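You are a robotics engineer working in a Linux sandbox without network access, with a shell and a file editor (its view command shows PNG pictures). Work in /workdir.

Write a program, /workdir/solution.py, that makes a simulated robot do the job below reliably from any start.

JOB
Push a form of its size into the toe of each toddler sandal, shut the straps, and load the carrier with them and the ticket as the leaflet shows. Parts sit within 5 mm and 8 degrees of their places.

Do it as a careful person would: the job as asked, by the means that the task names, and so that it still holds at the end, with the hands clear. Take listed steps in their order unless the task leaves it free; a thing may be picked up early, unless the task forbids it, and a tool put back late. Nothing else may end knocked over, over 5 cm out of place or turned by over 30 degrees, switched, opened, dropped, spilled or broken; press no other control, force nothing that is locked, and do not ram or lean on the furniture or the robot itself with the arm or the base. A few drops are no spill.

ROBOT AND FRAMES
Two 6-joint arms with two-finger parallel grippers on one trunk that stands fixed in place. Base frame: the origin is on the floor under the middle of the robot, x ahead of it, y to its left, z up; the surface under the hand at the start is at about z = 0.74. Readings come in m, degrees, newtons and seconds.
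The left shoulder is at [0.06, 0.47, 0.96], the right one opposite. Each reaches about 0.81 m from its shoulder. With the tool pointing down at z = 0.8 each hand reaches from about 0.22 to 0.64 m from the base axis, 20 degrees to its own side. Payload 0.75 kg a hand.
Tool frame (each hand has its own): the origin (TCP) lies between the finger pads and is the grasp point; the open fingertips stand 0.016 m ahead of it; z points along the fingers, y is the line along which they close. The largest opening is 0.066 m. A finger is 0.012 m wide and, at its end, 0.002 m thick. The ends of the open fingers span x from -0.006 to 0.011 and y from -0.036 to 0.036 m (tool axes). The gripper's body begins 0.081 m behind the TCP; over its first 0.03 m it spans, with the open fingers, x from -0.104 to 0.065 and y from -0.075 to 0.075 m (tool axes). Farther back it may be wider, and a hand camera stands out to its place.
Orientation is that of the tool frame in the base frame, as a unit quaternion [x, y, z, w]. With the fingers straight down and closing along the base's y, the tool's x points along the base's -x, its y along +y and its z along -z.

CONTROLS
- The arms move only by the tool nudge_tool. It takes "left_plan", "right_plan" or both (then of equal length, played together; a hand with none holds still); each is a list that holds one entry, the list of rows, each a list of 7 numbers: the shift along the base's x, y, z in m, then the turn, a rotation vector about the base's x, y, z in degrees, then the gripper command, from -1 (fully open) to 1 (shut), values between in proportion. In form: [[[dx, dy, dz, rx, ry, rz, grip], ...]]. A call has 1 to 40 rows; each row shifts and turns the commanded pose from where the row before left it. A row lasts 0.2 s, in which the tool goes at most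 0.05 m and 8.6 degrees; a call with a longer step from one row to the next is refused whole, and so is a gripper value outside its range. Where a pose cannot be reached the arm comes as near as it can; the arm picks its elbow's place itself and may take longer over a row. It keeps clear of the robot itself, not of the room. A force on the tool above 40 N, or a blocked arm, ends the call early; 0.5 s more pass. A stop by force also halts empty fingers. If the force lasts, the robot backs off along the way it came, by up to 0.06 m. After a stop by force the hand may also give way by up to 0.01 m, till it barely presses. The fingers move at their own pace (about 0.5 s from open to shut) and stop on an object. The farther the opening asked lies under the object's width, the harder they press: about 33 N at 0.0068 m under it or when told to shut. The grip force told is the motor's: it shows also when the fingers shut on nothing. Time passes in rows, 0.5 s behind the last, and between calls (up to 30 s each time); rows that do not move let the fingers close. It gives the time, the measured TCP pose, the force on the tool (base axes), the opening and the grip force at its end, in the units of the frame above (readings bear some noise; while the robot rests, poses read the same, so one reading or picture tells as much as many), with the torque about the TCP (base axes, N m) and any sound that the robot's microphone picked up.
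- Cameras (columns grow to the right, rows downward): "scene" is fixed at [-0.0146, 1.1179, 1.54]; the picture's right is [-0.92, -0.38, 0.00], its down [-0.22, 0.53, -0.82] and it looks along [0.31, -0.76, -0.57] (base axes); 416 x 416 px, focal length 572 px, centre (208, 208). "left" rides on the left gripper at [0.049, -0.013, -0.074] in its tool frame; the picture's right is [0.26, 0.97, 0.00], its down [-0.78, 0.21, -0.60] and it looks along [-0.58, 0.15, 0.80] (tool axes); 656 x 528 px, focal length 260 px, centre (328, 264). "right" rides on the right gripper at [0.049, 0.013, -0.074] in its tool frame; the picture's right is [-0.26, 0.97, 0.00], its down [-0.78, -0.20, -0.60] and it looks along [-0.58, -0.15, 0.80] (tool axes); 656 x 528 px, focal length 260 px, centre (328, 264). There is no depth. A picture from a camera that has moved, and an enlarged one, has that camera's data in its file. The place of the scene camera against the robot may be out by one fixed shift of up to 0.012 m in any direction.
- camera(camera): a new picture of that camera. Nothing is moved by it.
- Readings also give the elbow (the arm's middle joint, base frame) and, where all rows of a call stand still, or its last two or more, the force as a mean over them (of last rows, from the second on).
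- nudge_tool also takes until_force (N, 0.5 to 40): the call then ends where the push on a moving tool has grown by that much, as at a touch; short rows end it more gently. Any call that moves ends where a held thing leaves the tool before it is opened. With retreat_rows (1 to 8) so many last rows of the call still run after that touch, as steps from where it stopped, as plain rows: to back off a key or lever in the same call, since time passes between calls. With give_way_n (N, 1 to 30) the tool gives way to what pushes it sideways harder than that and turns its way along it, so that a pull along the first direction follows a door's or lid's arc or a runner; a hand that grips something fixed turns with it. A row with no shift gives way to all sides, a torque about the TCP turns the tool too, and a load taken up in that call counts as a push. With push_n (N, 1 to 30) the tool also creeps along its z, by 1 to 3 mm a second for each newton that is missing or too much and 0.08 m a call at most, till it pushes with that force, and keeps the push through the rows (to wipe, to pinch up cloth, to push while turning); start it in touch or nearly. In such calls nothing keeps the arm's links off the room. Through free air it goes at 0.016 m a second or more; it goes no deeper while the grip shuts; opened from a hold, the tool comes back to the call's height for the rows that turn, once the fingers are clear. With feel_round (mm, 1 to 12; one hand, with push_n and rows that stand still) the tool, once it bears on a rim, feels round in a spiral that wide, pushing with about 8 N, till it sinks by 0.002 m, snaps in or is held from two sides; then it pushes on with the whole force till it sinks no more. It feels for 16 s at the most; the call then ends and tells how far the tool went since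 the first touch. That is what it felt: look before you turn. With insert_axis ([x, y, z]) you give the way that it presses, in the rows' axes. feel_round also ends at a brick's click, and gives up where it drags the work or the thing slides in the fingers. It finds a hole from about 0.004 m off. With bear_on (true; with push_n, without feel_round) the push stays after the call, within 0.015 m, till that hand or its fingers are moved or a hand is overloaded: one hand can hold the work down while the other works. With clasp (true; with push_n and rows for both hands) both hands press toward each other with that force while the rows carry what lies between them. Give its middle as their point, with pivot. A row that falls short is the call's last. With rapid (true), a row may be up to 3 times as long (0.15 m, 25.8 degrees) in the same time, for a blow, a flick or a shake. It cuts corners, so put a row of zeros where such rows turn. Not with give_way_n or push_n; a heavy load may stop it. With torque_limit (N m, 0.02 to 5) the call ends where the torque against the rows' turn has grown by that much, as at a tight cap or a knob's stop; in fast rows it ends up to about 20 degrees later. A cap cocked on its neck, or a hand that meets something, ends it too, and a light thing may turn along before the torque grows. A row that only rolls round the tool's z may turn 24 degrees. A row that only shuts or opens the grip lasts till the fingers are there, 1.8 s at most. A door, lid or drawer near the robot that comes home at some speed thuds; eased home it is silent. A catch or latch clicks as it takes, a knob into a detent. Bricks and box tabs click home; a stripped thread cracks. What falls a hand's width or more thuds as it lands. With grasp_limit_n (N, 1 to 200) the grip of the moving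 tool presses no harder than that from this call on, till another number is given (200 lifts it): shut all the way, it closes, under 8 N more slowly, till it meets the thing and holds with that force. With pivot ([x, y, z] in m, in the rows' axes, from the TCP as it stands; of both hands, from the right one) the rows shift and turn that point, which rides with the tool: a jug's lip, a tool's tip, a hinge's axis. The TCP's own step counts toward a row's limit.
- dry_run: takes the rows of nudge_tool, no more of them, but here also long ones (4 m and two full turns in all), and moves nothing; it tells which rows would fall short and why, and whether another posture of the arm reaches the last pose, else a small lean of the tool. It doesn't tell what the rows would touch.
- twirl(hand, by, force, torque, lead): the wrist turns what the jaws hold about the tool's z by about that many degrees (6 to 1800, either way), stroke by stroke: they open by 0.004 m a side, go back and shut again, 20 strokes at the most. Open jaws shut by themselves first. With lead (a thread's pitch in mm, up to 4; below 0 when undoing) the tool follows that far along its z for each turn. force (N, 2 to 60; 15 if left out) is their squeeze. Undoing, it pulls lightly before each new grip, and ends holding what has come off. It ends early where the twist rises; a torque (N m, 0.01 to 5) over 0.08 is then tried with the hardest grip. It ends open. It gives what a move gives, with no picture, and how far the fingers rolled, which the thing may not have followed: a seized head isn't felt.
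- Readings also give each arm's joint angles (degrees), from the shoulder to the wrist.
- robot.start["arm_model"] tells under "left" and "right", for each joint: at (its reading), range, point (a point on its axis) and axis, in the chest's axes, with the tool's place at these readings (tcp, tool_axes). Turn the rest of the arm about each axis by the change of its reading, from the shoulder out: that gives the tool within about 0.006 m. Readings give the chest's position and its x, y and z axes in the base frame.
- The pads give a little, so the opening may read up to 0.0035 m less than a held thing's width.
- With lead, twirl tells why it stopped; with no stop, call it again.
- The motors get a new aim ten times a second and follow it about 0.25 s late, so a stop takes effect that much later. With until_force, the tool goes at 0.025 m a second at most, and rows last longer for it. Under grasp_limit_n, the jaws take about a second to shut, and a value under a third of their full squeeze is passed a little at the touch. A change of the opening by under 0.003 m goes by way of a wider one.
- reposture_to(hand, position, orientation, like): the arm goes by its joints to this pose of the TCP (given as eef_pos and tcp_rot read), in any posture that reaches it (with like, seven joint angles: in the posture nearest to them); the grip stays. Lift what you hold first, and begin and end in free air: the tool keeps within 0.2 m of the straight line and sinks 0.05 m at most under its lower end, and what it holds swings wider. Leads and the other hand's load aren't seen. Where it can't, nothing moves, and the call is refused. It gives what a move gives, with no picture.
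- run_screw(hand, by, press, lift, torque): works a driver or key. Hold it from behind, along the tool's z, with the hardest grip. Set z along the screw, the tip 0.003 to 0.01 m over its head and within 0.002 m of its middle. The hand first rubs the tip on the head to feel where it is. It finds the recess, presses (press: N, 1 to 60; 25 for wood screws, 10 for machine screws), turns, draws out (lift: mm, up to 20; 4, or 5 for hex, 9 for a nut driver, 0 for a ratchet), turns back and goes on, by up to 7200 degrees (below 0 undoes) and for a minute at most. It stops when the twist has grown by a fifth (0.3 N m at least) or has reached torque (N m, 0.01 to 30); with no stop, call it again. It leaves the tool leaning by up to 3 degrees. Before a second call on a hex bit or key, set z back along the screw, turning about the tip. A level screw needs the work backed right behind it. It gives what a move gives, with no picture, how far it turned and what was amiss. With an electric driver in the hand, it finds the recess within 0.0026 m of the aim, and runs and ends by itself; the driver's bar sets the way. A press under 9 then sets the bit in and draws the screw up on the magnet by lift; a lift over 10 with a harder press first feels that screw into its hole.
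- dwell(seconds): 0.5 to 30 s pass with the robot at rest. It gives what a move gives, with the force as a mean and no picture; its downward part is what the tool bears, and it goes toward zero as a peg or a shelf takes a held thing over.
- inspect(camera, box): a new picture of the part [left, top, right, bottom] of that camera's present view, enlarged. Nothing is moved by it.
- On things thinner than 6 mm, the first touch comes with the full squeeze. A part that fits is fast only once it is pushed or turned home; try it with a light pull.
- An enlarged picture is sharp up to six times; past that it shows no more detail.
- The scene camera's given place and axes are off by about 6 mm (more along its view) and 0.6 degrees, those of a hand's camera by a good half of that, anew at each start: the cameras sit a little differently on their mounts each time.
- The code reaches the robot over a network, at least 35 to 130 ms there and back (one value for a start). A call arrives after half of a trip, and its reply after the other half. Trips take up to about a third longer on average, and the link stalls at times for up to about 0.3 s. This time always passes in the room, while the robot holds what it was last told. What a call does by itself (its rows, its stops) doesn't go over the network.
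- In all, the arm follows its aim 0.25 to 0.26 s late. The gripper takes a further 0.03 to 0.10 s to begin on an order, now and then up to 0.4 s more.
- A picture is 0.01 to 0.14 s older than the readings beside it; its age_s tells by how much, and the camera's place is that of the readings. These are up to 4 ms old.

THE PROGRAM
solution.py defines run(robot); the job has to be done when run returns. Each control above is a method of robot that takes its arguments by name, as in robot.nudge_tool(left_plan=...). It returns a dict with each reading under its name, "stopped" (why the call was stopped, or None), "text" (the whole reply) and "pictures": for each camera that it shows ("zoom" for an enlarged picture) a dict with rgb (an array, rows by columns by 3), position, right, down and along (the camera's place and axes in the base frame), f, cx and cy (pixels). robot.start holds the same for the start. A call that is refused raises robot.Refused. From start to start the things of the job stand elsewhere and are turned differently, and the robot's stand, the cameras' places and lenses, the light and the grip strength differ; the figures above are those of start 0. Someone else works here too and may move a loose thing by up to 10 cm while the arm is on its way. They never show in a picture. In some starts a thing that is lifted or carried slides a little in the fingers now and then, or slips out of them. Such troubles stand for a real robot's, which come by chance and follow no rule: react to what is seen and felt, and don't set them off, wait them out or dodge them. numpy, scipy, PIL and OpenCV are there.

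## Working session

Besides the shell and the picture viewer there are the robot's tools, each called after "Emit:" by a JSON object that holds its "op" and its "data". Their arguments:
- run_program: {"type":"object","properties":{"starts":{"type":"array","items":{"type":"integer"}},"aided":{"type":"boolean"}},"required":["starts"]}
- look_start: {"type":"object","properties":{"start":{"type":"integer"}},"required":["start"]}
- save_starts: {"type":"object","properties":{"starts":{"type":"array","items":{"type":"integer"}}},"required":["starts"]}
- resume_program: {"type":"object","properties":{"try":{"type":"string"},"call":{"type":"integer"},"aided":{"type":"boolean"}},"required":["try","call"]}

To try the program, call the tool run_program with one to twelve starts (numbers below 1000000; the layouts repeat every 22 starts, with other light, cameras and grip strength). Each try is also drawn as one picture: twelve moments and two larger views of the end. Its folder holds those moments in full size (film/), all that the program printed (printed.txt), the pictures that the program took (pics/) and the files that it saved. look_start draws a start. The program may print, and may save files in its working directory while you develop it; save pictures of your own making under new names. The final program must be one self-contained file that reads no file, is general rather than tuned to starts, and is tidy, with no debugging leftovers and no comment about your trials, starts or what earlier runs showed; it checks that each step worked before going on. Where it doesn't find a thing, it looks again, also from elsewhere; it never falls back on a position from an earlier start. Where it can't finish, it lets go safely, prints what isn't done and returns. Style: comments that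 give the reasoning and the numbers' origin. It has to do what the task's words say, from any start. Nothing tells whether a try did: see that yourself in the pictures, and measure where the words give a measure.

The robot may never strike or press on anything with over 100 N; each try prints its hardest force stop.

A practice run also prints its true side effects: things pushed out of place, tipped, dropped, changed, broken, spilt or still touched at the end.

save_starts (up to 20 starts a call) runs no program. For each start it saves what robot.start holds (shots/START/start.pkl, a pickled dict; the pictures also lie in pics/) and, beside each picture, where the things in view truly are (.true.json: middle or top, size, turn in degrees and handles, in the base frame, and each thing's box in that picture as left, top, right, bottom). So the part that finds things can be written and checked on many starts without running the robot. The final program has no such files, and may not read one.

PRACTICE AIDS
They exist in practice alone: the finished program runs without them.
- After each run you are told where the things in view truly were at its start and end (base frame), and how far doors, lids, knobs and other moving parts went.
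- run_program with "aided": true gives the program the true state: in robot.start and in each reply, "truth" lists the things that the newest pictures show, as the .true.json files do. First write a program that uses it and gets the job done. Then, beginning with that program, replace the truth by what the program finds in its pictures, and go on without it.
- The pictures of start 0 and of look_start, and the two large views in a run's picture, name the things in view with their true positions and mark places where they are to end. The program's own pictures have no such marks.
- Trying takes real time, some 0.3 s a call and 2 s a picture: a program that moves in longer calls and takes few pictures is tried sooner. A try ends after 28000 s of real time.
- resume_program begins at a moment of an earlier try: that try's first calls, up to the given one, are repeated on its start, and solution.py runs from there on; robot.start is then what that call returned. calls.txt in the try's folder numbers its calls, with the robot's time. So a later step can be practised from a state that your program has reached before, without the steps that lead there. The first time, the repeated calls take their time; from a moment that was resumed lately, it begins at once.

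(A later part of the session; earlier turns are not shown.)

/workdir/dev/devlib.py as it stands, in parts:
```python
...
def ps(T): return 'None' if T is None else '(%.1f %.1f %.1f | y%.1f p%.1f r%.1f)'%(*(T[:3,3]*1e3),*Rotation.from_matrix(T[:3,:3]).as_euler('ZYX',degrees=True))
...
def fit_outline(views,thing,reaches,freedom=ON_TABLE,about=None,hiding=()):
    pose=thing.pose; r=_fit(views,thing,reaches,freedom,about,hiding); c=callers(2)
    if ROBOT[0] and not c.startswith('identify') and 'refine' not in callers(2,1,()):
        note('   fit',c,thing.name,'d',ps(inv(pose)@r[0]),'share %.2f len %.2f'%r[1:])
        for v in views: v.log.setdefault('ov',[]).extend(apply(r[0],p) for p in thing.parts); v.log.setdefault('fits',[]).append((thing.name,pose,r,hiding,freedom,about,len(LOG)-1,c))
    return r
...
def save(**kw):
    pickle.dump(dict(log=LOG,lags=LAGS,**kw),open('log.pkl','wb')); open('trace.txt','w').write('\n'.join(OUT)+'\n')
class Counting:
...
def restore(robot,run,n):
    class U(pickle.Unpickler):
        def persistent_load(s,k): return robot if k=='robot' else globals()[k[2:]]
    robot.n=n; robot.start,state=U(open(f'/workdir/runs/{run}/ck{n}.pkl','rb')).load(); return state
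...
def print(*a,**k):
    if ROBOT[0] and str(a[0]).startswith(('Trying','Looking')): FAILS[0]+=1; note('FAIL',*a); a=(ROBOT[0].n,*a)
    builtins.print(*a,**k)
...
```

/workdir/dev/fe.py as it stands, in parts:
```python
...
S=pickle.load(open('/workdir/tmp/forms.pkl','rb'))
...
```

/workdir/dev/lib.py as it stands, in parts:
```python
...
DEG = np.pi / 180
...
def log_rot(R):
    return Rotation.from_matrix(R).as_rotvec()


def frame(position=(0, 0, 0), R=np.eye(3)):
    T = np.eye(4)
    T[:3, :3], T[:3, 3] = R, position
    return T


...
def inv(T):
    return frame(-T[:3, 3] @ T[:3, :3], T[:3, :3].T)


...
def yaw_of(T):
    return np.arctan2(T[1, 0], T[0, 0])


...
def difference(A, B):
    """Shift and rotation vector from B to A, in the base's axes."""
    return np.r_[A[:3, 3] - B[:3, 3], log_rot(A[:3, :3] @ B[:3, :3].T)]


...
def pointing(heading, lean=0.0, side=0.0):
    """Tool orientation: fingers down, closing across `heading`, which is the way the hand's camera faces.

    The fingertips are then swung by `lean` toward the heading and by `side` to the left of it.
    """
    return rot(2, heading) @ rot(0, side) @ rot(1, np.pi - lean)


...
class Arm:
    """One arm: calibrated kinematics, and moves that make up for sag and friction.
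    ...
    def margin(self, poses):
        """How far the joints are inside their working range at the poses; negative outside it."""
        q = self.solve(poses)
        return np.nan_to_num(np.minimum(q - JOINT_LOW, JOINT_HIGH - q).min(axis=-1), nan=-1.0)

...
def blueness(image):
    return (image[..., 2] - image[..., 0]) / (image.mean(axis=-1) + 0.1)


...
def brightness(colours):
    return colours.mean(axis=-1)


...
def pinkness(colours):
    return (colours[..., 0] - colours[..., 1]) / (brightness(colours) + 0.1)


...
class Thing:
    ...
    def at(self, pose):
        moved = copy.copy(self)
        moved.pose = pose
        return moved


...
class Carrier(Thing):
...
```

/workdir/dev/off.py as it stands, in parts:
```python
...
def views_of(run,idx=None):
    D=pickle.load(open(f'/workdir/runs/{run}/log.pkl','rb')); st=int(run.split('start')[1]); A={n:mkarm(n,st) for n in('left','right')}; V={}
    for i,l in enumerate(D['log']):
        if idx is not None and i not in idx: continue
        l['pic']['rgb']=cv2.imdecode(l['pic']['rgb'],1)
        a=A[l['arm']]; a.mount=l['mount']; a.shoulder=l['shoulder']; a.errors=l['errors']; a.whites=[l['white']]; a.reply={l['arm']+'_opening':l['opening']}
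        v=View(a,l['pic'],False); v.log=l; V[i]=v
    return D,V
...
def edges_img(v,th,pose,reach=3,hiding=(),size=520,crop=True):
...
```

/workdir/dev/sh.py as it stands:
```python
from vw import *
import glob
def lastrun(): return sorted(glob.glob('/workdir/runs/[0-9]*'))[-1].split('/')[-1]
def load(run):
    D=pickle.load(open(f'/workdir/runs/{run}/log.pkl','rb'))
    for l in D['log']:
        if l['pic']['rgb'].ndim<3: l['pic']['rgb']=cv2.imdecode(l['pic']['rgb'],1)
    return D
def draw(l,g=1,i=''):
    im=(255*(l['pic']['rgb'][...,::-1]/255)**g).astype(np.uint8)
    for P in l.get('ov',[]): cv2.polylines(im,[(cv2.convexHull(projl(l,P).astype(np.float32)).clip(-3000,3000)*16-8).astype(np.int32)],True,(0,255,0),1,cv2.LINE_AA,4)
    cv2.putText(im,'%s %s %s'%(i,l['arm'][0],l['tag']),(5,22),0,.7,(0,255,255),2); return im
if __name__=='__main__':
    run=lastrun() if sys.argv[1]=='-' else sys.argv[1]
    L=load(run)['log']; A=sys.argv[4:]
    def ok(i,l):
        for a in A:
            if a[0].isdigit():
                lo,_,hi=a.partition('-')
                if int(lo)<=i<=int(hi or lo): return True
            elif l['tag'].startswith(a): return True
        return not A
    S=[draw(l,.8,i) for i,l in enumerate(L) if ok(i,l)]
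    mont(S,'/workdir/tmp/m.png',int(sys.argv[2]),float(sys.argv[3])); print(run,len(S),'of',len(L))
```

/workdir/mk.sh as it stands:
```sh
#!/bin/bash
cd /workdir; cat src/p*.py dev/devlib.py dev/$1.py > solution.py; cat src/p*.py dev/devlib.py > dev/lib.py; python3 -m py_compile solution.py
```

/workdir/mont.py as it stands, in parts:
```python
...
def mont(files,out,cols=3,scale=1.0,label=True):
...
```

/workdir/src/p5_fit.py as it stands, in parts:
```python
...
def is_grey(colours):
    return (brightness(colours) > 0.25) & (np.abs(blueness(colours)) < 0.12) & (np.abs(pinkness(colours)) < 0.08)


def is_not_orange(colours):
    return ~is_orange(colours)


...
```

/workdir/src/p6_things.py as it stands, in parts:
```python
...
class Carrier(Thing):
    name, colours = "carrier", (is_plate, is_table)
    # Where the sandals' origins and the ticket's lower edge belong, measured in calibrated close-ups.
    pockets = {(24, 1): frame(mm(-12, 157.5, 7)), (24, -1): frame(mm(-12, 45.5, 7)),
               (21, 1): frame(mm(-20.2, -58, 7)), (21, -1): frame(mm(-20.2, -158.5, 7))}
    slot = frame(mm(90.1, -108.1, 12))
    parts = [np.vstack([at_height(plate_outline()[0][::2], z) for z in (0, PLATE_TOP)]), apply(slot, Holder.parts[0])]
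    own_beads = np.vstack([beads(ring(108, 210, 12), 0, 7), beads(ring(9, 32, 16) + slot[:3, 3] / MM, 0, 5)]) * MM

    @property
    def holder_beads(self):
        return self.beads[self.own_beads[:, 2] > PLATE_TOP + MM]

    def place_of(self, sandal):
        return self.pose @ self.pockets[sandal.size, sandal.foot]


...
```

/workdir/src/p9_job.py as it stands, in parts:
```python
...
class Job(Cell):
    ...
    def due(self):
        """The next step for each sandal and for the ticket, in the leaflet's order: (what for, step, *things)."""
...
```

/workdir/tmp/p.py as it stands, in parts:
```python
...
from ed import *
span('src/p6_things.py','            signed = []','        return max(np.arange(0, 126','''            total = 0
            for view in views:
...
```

```bash
cd /workdir/dev && python3 sh.py 050_start20 3 0.6 58 59 89 90 104 114; grep -n -B1 -A8 " 553/104" ../runs/050_start20/trace.txt | cut -c1-150 | head -14; grep -E "^ 34[0-3]/" ../runs/050_start20/trace.txt | cut -c1-160 | head -20; python3 - <<'E'
from sh import *
D=load('050_start20')
for l in D['lags']:
    if 549<=l['n']<=560: print(l['n'],l['tag'],(l['d'][:3]*1e3).round(1),(l['d'][3:]/DEG).round(1),(l['q']/DEG).round(0),l['op'])
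E
```

```text
050_start20 6 of 130
348- 548/103 pick left form 21 (-3.8 0.0 11.5 | y-0.0 p-5.0 r180.0)
349: 553/104    sight pick form 21 d (0.1 -2.2 -0.0 | y0.6 p-0.0 r0.3) score 1.35 1.35
350- 555/104    lag pick<fetch [-2.6  0.4 16. ] [ 0.   0.2 -0. ] op 0.0588
351- 557/104    lag let_go<pick [-2.2  0.4 15.4] [-0. -0. -0.] op 0.0588
352- 557/104 FAIL Trying to put a form into the sandal 21 R: something is in the way of the left hand.
353- 557/104 recover
354- 559/104    lag open_up<free_hand [-2.3 -0.2 15.2] [-0.1  0.2 -0.1] op 0.0588
355- 560/104 survey
356- 561/104    lag survey<recover [-2.2 -0.4 16.3] [ 0.2  0.  -0.1] op 0.066
357- 563/105    lag survey<recover [-1.5 -0.5 13.8] [ 0.3 -0.2 -0.2] op 0.066
 340/ 57    lag examine<seat [-0.6 -0.3  4.4] [-0.2 -0.3 -0.2] op 0.0661
 343/ 59    fit track_carrier<examine carrier d (0.5 -0.3 0.0 | y0.1 p-0.0 r0.0) share 0.45 len 1.66
 343/ 59    fit track_carrier<examine carrier d (0.0 0.0 0.0 | y-0.0 p-0.0 r0.0) share 0.44 len 1.63
 343/ 59    fit track_carrier<examine carrier d (0.5 -0.3 0.0 | y0.1 p-0.0 r0.0) share 0.45 len 1.66
 343/ 59    fit track_carrier<examine carrier d (0.0 0.0 0.0 | y-0.0 p-0.0 r0.0) share 0.44 len 1.63
 343/ 59    fit track_carrier<examine carrier d (0.5 -0.3 0.0 | y0.1 p-0.0 r0.0) share 0.45 len 1.66
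 343/ 59    fit track_carrier<examine carrier d (0.0 0.0 0.0 | y-0.0 p-0.0 r0.0) share 0.44 len 1.63
 343/ 59 FAIL Trying to seat the sandal 21 L: the carrier is not where it was.
 343/ 59 recover
550 park<travel [ 0.9  0.2 -0.8] [-0.1  0.3  0.1] [  4. -25. 109.  -3.  95.   6.] 0.0594
552 pick<fetch [-0.2 -0.1  1.7] [-0.  -0.1 -0. ] [ 74.  49.  64. -32.  60. -95.] 0.0662
555 pick<fetch [-2.6  0.4 16. ] [ 0.   0.2 -0. ] [ 72.  54.  61. -32.  57. -95.] 0.0588
557 let_go<pick [-2.2  0.4 15.4] [-0. -0. -0.] [ 74.  48.  62. -31.  62. -95.] 0.0588
559 open_up<free_hand [-2.3 -0.2 15.2] [-0.1  0.2 -0.1] [  74.   44.   58.  -29.   69. -100.] 0.0588
```

View /workdir/tmp/m.png

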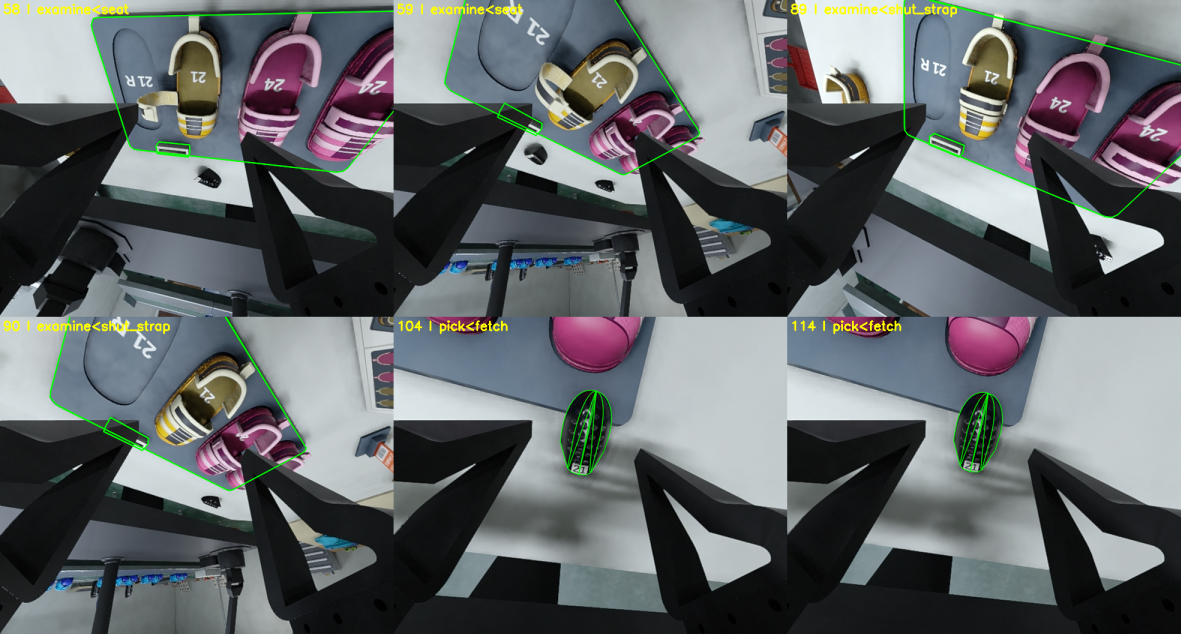

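```bash
cd /workdir && grep -E "^ *(55[2-7])\b" runs/050_start20/calls.txt | cut -c1-420; ls runs/050_start20 | head -30 | tr '\n' ' '; cd dev; cat > t1.py <<'E'
from off import *
D,V=views_of('050_start20',[58,59,89,90]); S=[]
for i in V:
    v=V[i]; f=[f for f in v.log['fits'] if f[0]=='carrier'][-1]; c=Carrier().at(f[2][0])
    print(i,ps(v.tool),(v.joints/DEG).round() if 0 else '', fit_outline([v],c,(4,2),hiding=f[3])[1:], ps(inv(c.pose)@fit_outline([v],c,(4,2),hiding=f[3])[0]))
    S.append(edges_img(v,c,c.pose,2,f[3],size=600))
mont(S[:2],'/workdir/tmp/m.png',2,1)
E
python3 t1.py; cat ../src/p3_view.py
```

```text
552 1717.8 s nudge_tool
553 1717.9 s camera
554 1719.9 s nudge_tool
555 1721.4 s nudge_tool
556 1722.6 s nudge_tool
557 1725.1 s nudge_tool
calls.txt ck120.pkl ck141.pkl ck152.pkl ck177.pkl ck226.pkl ck262.pkl ck274.pkl ck314.pkl ck363.pkl ck401.pkl ck422.pkl ck457.pkl ck476.pkl ck508.pkl ck528.pkl ck586.pkl ck59.pkl ck616.pkl ck84.pkl film film.png log.pkl pics printed.txt solution.py trace.txt 58 (495.3 150.9 933.8 | y-14.3 p4.5 r-170.2)  (np.float64(0.351409978308026), np.float64(0.922)) (-0.5 0.1 0.0 | y0.0 p-0.0 r0.0)
59 (506.2 235.0 919.1 | y27.1 p14.8 r169.6)  (np.float64(0.5441988950276243), np.float64(0.724)) (0.3 -0.2 0.0 | y0.2 p-0.0 r-0.0)
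89 (472.1 128.0 926.2 | y-1.7 p-4.5 r-159.9)  (np.float64(0.5093457943925234), np.float64(0.856)) (-0.8 -0.0 0.0 | y-0.4 p-0.0 r-0.0)
90 (503.1 234.0 920.4 | y27.3 p14.8 r169.4)  (np.float64(0.556930693069307), np.float64(0.808)) (0.5 -0.3 0.0 | y0.2 p-0.0 r0.0)


# ---------------------------------------------------------------- pictures

def stated_camera_pose(picture):
    axes = np.c_[picture["right"], picture["down"], picture["along"]]
    return frame(picture["position"], Rotation.from_matrix(axes).as_matrix())


class View:
    """A hand camera's picture, balanced so that the table is (1, 1, 1), with the joint angles it was taken at."""

    def __init__(self, arm, picture, wide):
        self.arm, self.opening = arm, arm.opening
        self.joints = arm.ideal_joints(stated_camera_pose(picture) @ inv(arm.mount))
        self.focal, self.centre = picture["f"], np.array([picture["cx"], picture["cy"]])
        rgb = picture["rgb"].astype(np.float32)
        if wide:
            arm.whites.append(table_colour(rgb))
        self.image = rgb / np.median(arm.whites, axis=0).astype(np.float32)
        self.size = np.array(rgb.shape[1::-1])
        self.pose = arm.camera_pose(self.joints)
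        self.tool = arm.tool_pose(self.joints)
        self.fingers = finger_mask(self)

    def project(self, points, pose=None):
        local = apply(inv(self.pose if pose is None else pose), points)
        return local[..., :2] / np.maximum(local[..., 2:], 0.005) * self.focal + self.centre

    def colours_at(self, points):
        """The colours where the points would show; those outside the picture or behind the fingers are left out."""
        pixels = self.project(points)
        at = pixels[lookup(self.fingers, pixels) == 0].astype(int)
        return self.image[at[:, 1], at[:, 0]]

    def on_plane(self, pixels, z):
        """Where the rays through the pixels meet the level plane at height z."""
        rays = np.c_[(pixels - self.centre) / self.focal, np.ones(len(pixels))] @ self.pose[:3, :3].T
        return self.pose[:3, 3] + rays * (z - self.pose[2, 3]) / np.minimum(rays[:, 2:], -1e-3)


def table_colour(rgb):
    """The typical colour of the bright, nearly grey pixels."""
    pixels = rgb[::4, ::4].reshape(-1, 3)
    level = pixels.mean(axis=1)
    greyish = np.ptp(pixels, axis=1) < 0.22 * level
    if greyish.sum() < 50:
        return np.float32([190, 190, 190])
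    return np.median(pixels[greyish & (level >= 0.75 * np.percentile(level[greyish], 97))], axis=0)


def sample(image, pixels):
    """Bilinear values at a two-dimensional array of pixel positions; NaN outside the picture."""
    at = pixels.astype(np.float32) - 0.5
    return cv2.remap(image, at[..., 0], at[..., 1], cv2.INTER_LINEAR,
                     borderMode=cv2.BORDER_CONSTANT, borderValue=(np.nan,) * 4)


def blueness(image):
    return (image[..., 2] - image[..., 0]) / (image.mean(axis=-1) + 0.1)


def find_edges(view, pixels, normals, reach, inside, outside):
    """Along each normal, the strongest change of colour with `inside` colour before and `outside` colour after it.

    Returns the offsets in pixels and which of them were found.
    """
    steps = np.arange(-round(reach) - 3.5, round(reach) + 3.6, 0.5)
    colours = sample(view.image, pixels[:, None] + steps[:, None] * normals[:, None])
    change = colours[:, 9:-5] - colours[:, 5:-9]
    # Changes of hue count more than those of brightness, which shadows cause too.
    strength = np.sqrt(np.sum(change ** 2, axis=-1) + 12 * np.var(change, axis=-1))
    score = np.nan_to_num(strength * (inside(colours[:, :-14]) & outside(colours[:, 14:])))
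    best = np.clip(score.argmax(axis=1), 1, score.shape[1] - 2)
    before, peak, after = (strength[np.arange(len(best)), best + k] for k in (-1, 0, 1))
    offsets = steps[7:-7][best] + 0.25 * np.clip((before - after) / np.minimum(before - 2 * peak + after, -1e-6), -2, 2)
    found = (score.max(axis=1) > 0.1) & (peak >= before) & (peak >= after) & np.isfinite(offsets)
    return offsets, found


# ---------------------------------------------------------------- the carrier

# The carrier's frame: origin on the table under its middle, x toward the toes, y toward pocket 24 L.
PLATE_HALF, PLATE_CORNER, PLATE_TOP = np.array([0.108, 0.21]), 0.012, 0.012


def plate_outline():
    quarter = np.linspace(0, np.pi / 2, 8)
    arcs = [(PLATE_HALF - PLATE_CORNER) * sign + PLATE_CORNER * np.c_[np.cos(quarter + k * np.pi / 2),
                                                                      np.sin(quarter + k * np.pi / 2)]
            for k, sign in enumerate([(1, 1), (-1, 1), (-1, -1), (1, -1)])]
    points = resample(np.vstack(arcs), 0.005)
    along = unit(np.roll(points, -1, axis=0) - np.roll(points, 1, axis=0))
    return at_height(points, 0), at_height(along, 0), at_height(along[:, ::-1] * (1, -1), 0)


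def is_plate(colours):
    return (blueness(colours) > 0.14) & (colours[..., 1] > colours[..., 0])


def is_table(colours):
    level = colours.mean(axis=-1)
    return (level > 0.55) & (np.ptp(colours, axis=-1) < 0.16 * level)


def brightness(colours):
    return colours.mean(axis=-1)


def rough_carrier_pose(view):
    """The carrier from the largest blue patch; None unless all of it is in the picture."""
    smooth = cv2.GaussianBlur(view.image, (0, 0), 1.2)
    blue = (is_plate(smooth) & (brightness(smooth) > 0.22)).astype(np.uint8)
    outlines, _ = cv2.findContours(cv2.morphologyEx(blue, cv2.MORPH_OPEN, np.ones((5, 5), np.uint8)),
                                   cv2.RETR_EXTERNAL, cv2.CHAIN_APPROX_NONE)
    if not outlines:
        return None
    outline = view.on_plane(max(outlines, key=cv2.contourArea)[:, 0] + 0.5, TABLE + PLATE_TOP)
    (x, y), sides, angle = cv2.minAreaRect(outline[:, :2].astype(np.float32))
    # Before calibration the camera's tilt can stretch the plate by about a fifth.
    if np.abs(np.sort(sides) / (2 * PLATE_HALF) - 1).max() > 0.25:
        return None
    return flat(x, y, (angle + (90 if sides[0] > sides[1] else 0)) * DEG)


def fit_plate(view, carrier, reaches):
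    """The camera's pose in the carrier's frame, from the plate's outline.

    Returns that pose and a matrix that turns an error of it into standard deviations,
    or None if too little of the outline fits.
    """
    base, along, outward = plate_outline()
    guess = inv(carrier) @ view.pose
    x = np.zeros(6)
    for reach in reaches:
        camera = guess @ small_motion(x)
        # Where the plate's side faces the camera, the silhouette is its lower edge.
        hidden = np.sum((camera[:3, 3] - base) * outward, axis=1) < 0
        points = at_height(base, PLATE_TOP * hidden)
        pixels = view.project(points, camera)
        normals = unit(view.project(points + MM * along, camera) - pixels)[:, ::-1] * (1, -1)
        normals *= np.sign(np.sum(normals * (view.project(points + MM * outward, camera) - pixels), axis=1))[:, None]
        offsets, found = find_edges(view, pixels, normals, reach, is_plate, is_table)
        if found.sum() < 40:
            return None
        points, normals, edges = points[found], normals[found], (pixels + offsets[:, None] * normals)[found]

        def misfit(x):
            off = np.sum((view.project(points, guess @ small_motion(x)) - edges) * normals, axis=1)
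            return np.r_[off, x * reach / 6 / np.repeat([0.03, 0.1], 3)]

        fit = least_squares(misfit, x, loss="cauchy", f_scale=reach / 6, x_scale=0.01)
        x = fit.x
    good = np.abs(fit.fun[:-6]) < 0.7
    if good.sum() < 40 or good.mean() < 0.7:
        return None
    # Neighbouring edge points err alike, so each counts as 0.5 px; the arm model itself is good to 0.2 mm and 0.06 degrees.
    spread = 0.5 ** 2 * np.linalg.inv(fit.jac.T @ fit.jac) + np.diag(np.repeat([0.2 * MM, 0.06 * DEG], 3) ** 2)
    return guess @ small_motion(x), np.linalg.inv(np.linalg.cholesky(spread))


def adjust(arms, sightings, carriers):
    """Solve for both arms' errors and the carrier's places so that all sightings of it agree.

    A sighting is (arm, joint angles, index into carriers, camera pose in the carrier's frame, weight).
    Updates arms and carriers in place and returns each sighting's misfit in standard deviations.
    """
    count = len(ERROR_SIZES)

    def unpack(x):
        errors = {arm: x[k * count:(k + 1) * count] * ERROR_SIZES for k, arm in enumerate(arms)}
        return errors, [flat(*place) for place in x[len(arms) * count:].reshape(-1, 3) * 0.01]

    def misfits(x):
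        errors, places = unpack(x)
        rows = []
        for arm, joints, index, seen, weight in sightings:
            off = inv(places[index] @ seen) @ arm.camera_pose(joints, errors[arm])
            rows.append(weight @ np.r_[off[:3, 3], cv2.Rodrigues(off[:3, :3])[0][:, 0]])
        return np.array(rows)

    start = np.r_[np.concatenate([arm.errors / ERROR_SIZES for arm in arms]),
                  np.ravel([(T[0, 3], T[1, 3], yaw_of(T)) for T in carriers]) / 0.01]
    x = least_squares(lambda x: np.r_[misfits(x).ravel(), x[:len(arms) * count]], start, method="lm").x
    errors, carriers[:] = unpack(x)
    for arm in arms:
        arm.errors = errors[arm]
    return np.linalg.norm(misfits(x), axis=1) / np.sqrt(6)
```

View /workdir/tmp/m.png

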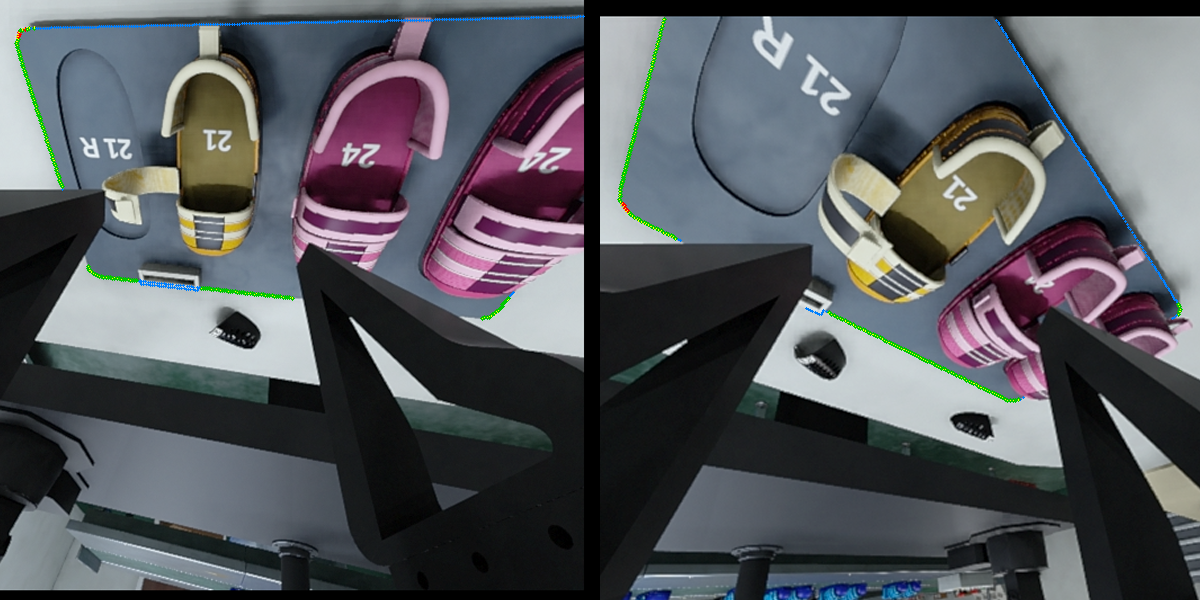

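```bash
cd /workdir && cat > dev/e28.py <<'E'
RESUME=('050_start20',586)
def run(robot):
    robot=Counting(robot); j,_=restore(robot,*RESUME)
    _t=Arm.take_reading
    def t(self,reply):
        _t(self,reply)
        L=[l for l in reply['text'].split('\n') if not l.startswith(('left_','right_','time','chest'))]
        builtins.print(robot.n,ps(self.pose),'d',(difference(self.pose,self.goal)[:3]*1e3).round(1),' / '.join(L)[:400])
    Arm.take_reading=t
    try:
        e=next(j.due()); e[1](*e[2:])
    except Failed as f: builtins.print(f)
    finally: save()
E
./mk.sh e28; cd dev; cat > zs2.py <<'E'
from off import *
def is_bare(c): return (brightness(c)>.12)&(np.abs(blueness(c))<.12)&(np.abs(pinkness(c))<.08)
for run in sys.argv[1:]:
    D=pickle.load(open(f'/workdir/runs/{run}/log.pkl','rb')); L=D['log']
    idx=[i for i,l in enumerate(L) if l['tag'].startswith('examine<')]
    D,V=views_of(run,idx)
    for i in idx[::2]:
        if i+1 not in V: continue
        vs=[V[i],V[i+1]]; C=[f for f in vs[0].log.get('fits',[]) if f[0]=='carrier']
        if not C: continue
        r=[]
        for test in is_table,is_grey,is_bare:
            c=Carrier().at(C[0][1]); c.colours=is_plate,test
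            c.pose=fit_outline(vs,c,(14,8,4),hiding=C[-1][3])[0]; p,sh,ln=fit_outline(vs,c,(8,4,2),hiding=C[-1][3]); d=inv(C[-1][2][0])@p
            r+=[sh,np.hypot(*d[:2,3])*1e3,yaw_of(d)/DEG]
        print(run,i,*['%.2f'%x for x in r],flush=True)
E
export OMP_NUM_THREADS=1; (python3 zs2.py $(cd ../runs; ls -d 050_*) > ../tmp/a.txt 2>&1 &)
```

```text
(no output)
```

Emit:
{"op": "resume_program", "data": {"try": "050_start20", "call": 586, "aided": true}}

```text
start 20: the program ran to its end; ended at 1872 s after 9 calls; force stops 0; side effects: none; picture: runs/053_start20/film.png
truly, at the start (base frame, m): sandal carrier middle [0.462, 0.02, 0.754], turned 91.0 degrees; pink left toddler sandal middle [0.307, -0.331, 0.77], turned -13.0 degrees; large toe form middle [0.281, 0.313, 0.757], turned 17.0 degrees; pink right toddler sandal middle [0.445, 0.305, 0.77], turned -103.0 degrees; large toe form middle [0.283, 0.04, 0.757], turned 103.0 degrees; yellow left toddler sandal middle [0.571, -0.292, 0.767], turned -171.0 degrees; small toe form middle [0.286, 0.152, 0.756], turned 144.0 degrees; yellow right toddler sandal middle [0.364, 0.457, 0.767], turned 87.0 degrees; small toe form middle [0.274, -0.098, 0.756], turned 16.0 degrees; lot ticket middle [0.685, -0.209, 0.785], turned -102.0 degrees; yellow right toddler sandal strap middle [0.347, 0.401, 0.79], turned to 95.1 degrees (shut 0.0, open 125.0); pink right toddler sandal strap middle [0.474, 0.364, 0.796], turned to 95.1 degrees (shut 0.0, open 125.0); pink left toddler sandal strap middle [0.373, -0.331, 0.797], turned to 95.1 degrees (shut 0.0, open 125.0); yellow left toddler sandal strap middle [0.517, -0.314, 0.791], turned to 95.1 degrees (shut 0.0, open 125.0); ticket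 stand middle [0.685, -0.209, 0.752], turned -102.0 degrees
truly, at the end (base frame, m): sandal carrier middle [0.461, 0.118, 0.754], turned 90.0 degrees; pink left toddler sandal middle [0.481, -0.042, 0.778], turned 90.0 degrees; pink right toddler sandal middle [0.478, 0.073, 0.778], turned 90.0 degrees; large toe form middle [0.435, -0.037, 0.779], turned 90.0 degrees; yellow left toddler sandal middle [0.486, 0.175, 0.775], turned 90.0 degrees; yellow right toddler sandal middle [0.486, 0.276, 0.775], turned 91.0 degrees; small toe form middle [0.337, -0.053, 0.762], turned -89.0 degrees; lot ticket middle [0.685, -0.209, 0.785], turned -102.0 degrees; pink left toddler sandal strap middle [0.466, -0.044, 0.795], turned to -0.0 degrees (shut 0.0, open 125.0); pink right toddler sandal strap middle [0.463, 0.075, 0.795], turned to -0.0 degrees (shut 0.0, open 125.0); yellow left toddler sandal strap middle [0.472, 0.172, 0.79], turned to -0.0 degrees (shut 0.0, open 125.0); yellow right toddler sandal strap middle [0.473, 0.219, 0.798], turned to 95.2 degrees (shut 0.0, open 125.0); ticket stand middle [0.685, -0.209, 0.752], turned -102.0 degrees
truly, parts that move: yellow right toddler sandal strap turns from 0 (shut) to 125 (open) degrees: 95.1 at the start, 94.9 to 95.2 on the way, 95.2 at the end; pink right toddler sandal strap turns from 0 (shut) to 125 (open) degrees: 95.1 at the start, -0 to 95.9 on the way, -0 at the end; pink left toddler sandal strap turns from 0 (shut) to 125 (open) degrees: 95.1 at the start, -0 to 123.2 on the way, -0 at the end; yellow left toddler sandal strap turns from 0 (shut) to 125 (open) degrees: 95.1 at the start, -0 to 103.7 on the way, -0 at the end
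587 (279.9 -460.0 1088.9 | y-179.9 p-0.1 r-179.8) d [-0.1 -0.  -1.1] right joints allow a turn about the tool's z of: [170.0, -180.0]
588 (280.0 -460.0 1089.3 | y-179.9 p-0.1 r-179.8) d [ 0.  -0.  -0.7] right joints allow a turn about the tool's z of: [170.0, -180.0]
589 (417.2 166.1 976.6 | y70.3 p-14.9 r167.7) d [109.8 218.4 160.3] left joints allow a turn about the tool's z of: [110.0, -230.0]
590 (304.9 -51.8 826.7 | y1.1 p-29.6 r180.0) d [-2.5  0.5 10.4] left joints allow a turn about the tool's z of: [80.0, -270.0]
592 (304.6 -51.1 825.1 | y1.0 p-29.6 r-180.0) d [-2.8  1.2  8.9] left joints allow a turn about the tool's z of: [80.0, -270.0]
593 (325.5 -52.7 785.8 | y0.7 p-29.6 r-179.9) d [-1.2 -0.5 17.4] left hand out of reach, approached as far as the arm can: row 6 (row 6: the arm would meet the robot's body; short by 0.006 m and 0.0 degrees) / left joints allow a turn about the tool's z of: [0.0, 0.0]
594 (325.6 -52.9 785.9 | y0.7 p-29.6 r-179.8) d [-1.1 -0.7 17.5] left joints allow a turn about the tool's z of: [0.0, 0.0]
595 (325.7 -53.1 785.9 | y0.7 p-29.6 r-179.9) d [ 18.8  -0.7 -30.3] left hand out of reach, approached as far as the arm can: row 1 (row 1: the arm would meet the robot's body; short by 0.005 m and 1.0 degrees) / left joints allow a turn about the tool's z of: [0.0, 0.0]
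something is in the way of the left hand
```

```bash
cd /workdir; python3 - <<'E'
import numpy as np
R=[l.split() for l in open('/workdir/tmp/a.txt')]
X=np.array([[float(x) for x in r[2:]] for r in R]); np.set_printoptions(precision=2,suppress=True,linewidth=150)
print(len(X)); print(X.mean(0)); print(X.min(0)); print(X.max(0))
for r,x in zip(R,X):
    if x[0]<.6 or x[6]<.65: print(*r)
E
```

```text
55
[ 0.78  0.04 -0.    0.82  0.12 -0.01  0.83  0.15 -0.01]
[ 0.42  0.   -0.08  0.51  0.   -0.13  0.59  0.   -0.11]
[0.92 0.31 0.11 0.97 2.73 0.21 0.98 2.74 0.12]
050_start20 23 0.55 0.11 -0.05 0.70 0.63 -0.13 0.71 1.89 -0.06
050_start20 32 0.45 0.04 -0.03 0.72 2.73 -0.01 0.72 2.74 -0.02
050_start20 58 0.42 0.03 0.01 0.62 0.13 -0.08 0.80 0.38 0.01
050_start20 69 0.46 0.03 -0.02 0.57 0.04 -0.07 0.70 0.01 -0.04
050_start20 80 0.44 0.02 0.02 0.55 0.14 -0.10 0.70 0.04 -0.03
050_start20 89 0.45 0.03 0.00 0.58 0.31 -0.13 0.69 0.17 0.12
050_start20 100 0.49 0.12 0.00 0.51 0.65 0.21 0.59 0.87 -0.11
```

```bash
cd /workdir && python3 - <<'E'
import sys; sys.path.insert(0,'dev'); from ed import *
sub('src/p6_things.py','name, colours = "carrier", (is_plate, is_table)','name, colours = "carrier", (is_plate, is_bare)')
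sub('src/p5_fit.py','''def is_not_orange''','''def is_bare(colours):
    """Table, also in deep shadow."""
    return (brightness(colours) > 0.12) & (np.abs(blueness(colours)) < 0.12) & (np.abs(pinkness(colours)) < 0.08)


def is_not_orange''')
sub('src/p5_fit.py','''    return (brightness(colours) > 0.25) & (np.abs(blueness(colours)) < 0.12) & (np.abs(pinkness(colours)) < 0.08)''','''    return (brightness(colours) > 0.25) & is_bare(colours)''')
E
cat > dev/e29.py <<'E'
import re
def run(robot):
    out=[]; k=0
    for name in 'left','right':
        arm=Arm(robot,name); s=arm.side
        cases=list(itertools.product((-.12,0,.15,.3,.45,.6),(.76,.85,.95,1.06),(0,-50,50,-100,180),(-15,10,35)))
        for y,z,h,lean in cases if s>0 else cases[::7]:
            P=np.array([frame((x,y*s,z),pointing(h*s*DEG,lean*DEG)) for x in np.arange(.5,.119,-.01)])
            ok=arm.margin(P)>0
            if ok.sum()<3: continue
            a=ok.argmax(); b=a+np.argmin(np.r_[ok[a:],False]); P=P[a:b]
            rows=[]; last=arm.command
            for T in P: rows.append([*(T[:3,3]-last[:3,3]).tolist(),*(log_rot(T[:3,:3]@last[:3,:3].T)/DEG).tolist(),-1]); last=T
            try: t=robot.dry_run(**{name+'_plan':[rows]})['text']
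            except robot.Refused as e: t='REFUSED '+str(e)
            out.append((name,y,z,h,lean,P,t))
            if 'body' in t and k<2: k+=1; print(t[:600])
    pickle.dump(out,open('map.pkl','wb')); print(len(out))
E
./mk.sh e29
```

```text
(no output)
```

Emit:
{"op": "run_program", "data": {"starts": [20], "aided": true}}

```text
start 20: the program ran to its end; ended at 38 s after 351 calls; force stops 0; side effects: none; picture: runs/054_start20/film.png
truly, at the start (base frame, m): sandal carrier middle [0.462, 0.02, 0.754], turned 91.0 degrees; pink left toddler sandal middle [0.307, -0.331, 0.77], turned -13.0 degrees; large toe form middle [0.281, 0.313, 0.757], turned 17.0 degrees; pink right toddler sandal middle [0.445, 0.305, 0.77], turned -103.0 degrees; large toe form middle [0.283, 0.04, 0.757], turned 103.0 degrees; yellow left toddler sandal middle [0.571, -0.292, 0.767], turned -171.0 degrees; small toe form middle [0.286, 0.152, 0.756], turned 144.0 degrees; yellow right toddler sandal middle [0.364, 0.457, 0.767], turned 87.0 degrees; small toe form middle [0.274, -0.098, 0.756], turned 16.0 degrees; lot ticket middle [0.685, -0.209, 0.785], turned -102.0 degrees; yellow right toddler sandal strap middle [0.347, 0.401, 0.79], turned to 95.1 degrees (shut 0.0, open 125.0); pink right toddler sandal strap middle [0.474, 0.364, 0.796], turned to 95.1 degrees (shut 0.0, open 125.0); pink left toddler sandal strap middle [0.373, -0.331, 0.797], turned to 95.1 degrees (shut 0.0, open 125.0); yellow left toddler sandal strap middle [0.517, -0.314, 0.791], turned to 95.1 degrees (shut 0.0, open 125.0); ticket stand middle [0.685, -0.209, 0.752], turned -102.0 degrees
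truly, at the end (base frame, m): sandal carrier middle [0.462, 0.02, 0.754], turned 91.0 degrees; pink left toddler sandal middle [0.307, -0.331, 0.77], turned -13.0 degrees; large toe form middle [0.281, 0.313, 0.757], turned 17.0 degrees; pink right toddler sandal middle [0.445, 0.305, 0.77], turned -103.0 degrees; large toe form middle [0.283, 0.04, 0.757], turned 103.0 degrees; yellow left toddler sandal middle [0.571, -0.292, 0.767], turned -171.0 degrees; small toe form middle [0.286, 0.152, 0.756], turned 144.0 degrees; yellow right toddler sandal middle [0.364, 0.457, 0.767], turned 87.0 degrees; small toe form middle [0.274, -0.098, 0.756], turned 16.0 degrees; lot ticket middle [0.685, -0.209, 0.785], turned -102.0 degrees; yellow right toddler sandal strap middle [0.347, 0.401, 0.79], turned to 95.1 degrees (shut 0.0, open 125.0); pink right toddler sandal strap middle [0.474, 0.364, 0.796], turned to 95.1 degrees (shut 0.0, open 125.0); pink left toddler sandal strap middle [0.373, -0.331, 0.797], turned to 95.1 degrees (shut 0.0, open 125.0); yellow left toddler sandal strap middle [0.517, -0.314, 0.791], turned to 95.1 degrees (shut 0.0, open 125.0); ticket stand middle [0.685, -0.209, 0.752], turned -102.0 degrees
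truly, parts that move: yellow right toddler sandal strap turns from 0 (shut) to 125 (open) degrees: 95.1 at the start, 95.1 to 95.1 on the way, 95.1 at the end; pink right toddler sandal strap turns from 0 (shut) to 125 (open) degrees: 95.1 at the start, 95.1 to 95.1 on the way, 95.1 at the end; pink left toddler sandal strap turns from 0 (shut) to 125 (open) degrees: 95.1 at the start, 95.1 to 95.1 on the way, 95.1 at the end; yellow left toddler sandal strap turns from 0 (shut) to 125 (open) degrees: 95.1 at the start, 95.1 to 95.1 on the way, 95.1 at the end
left hand would fall short: row 1, 2, 3, 4, 5 (row 1: the arm would meet the robot's body; short by 0.1 m and 2.0 degrees; no clear posture reaches the last pose from here)
left hand would fall short: row 3, 4, 5, 6, 7, 8, 9, 10, 11, 12, 13, 14, 15, 16 (row 3: the arm would meet the robot's body; short by 0.005 m and 0.0 degrees; no clear posture reaches the last pose from here)
351
```

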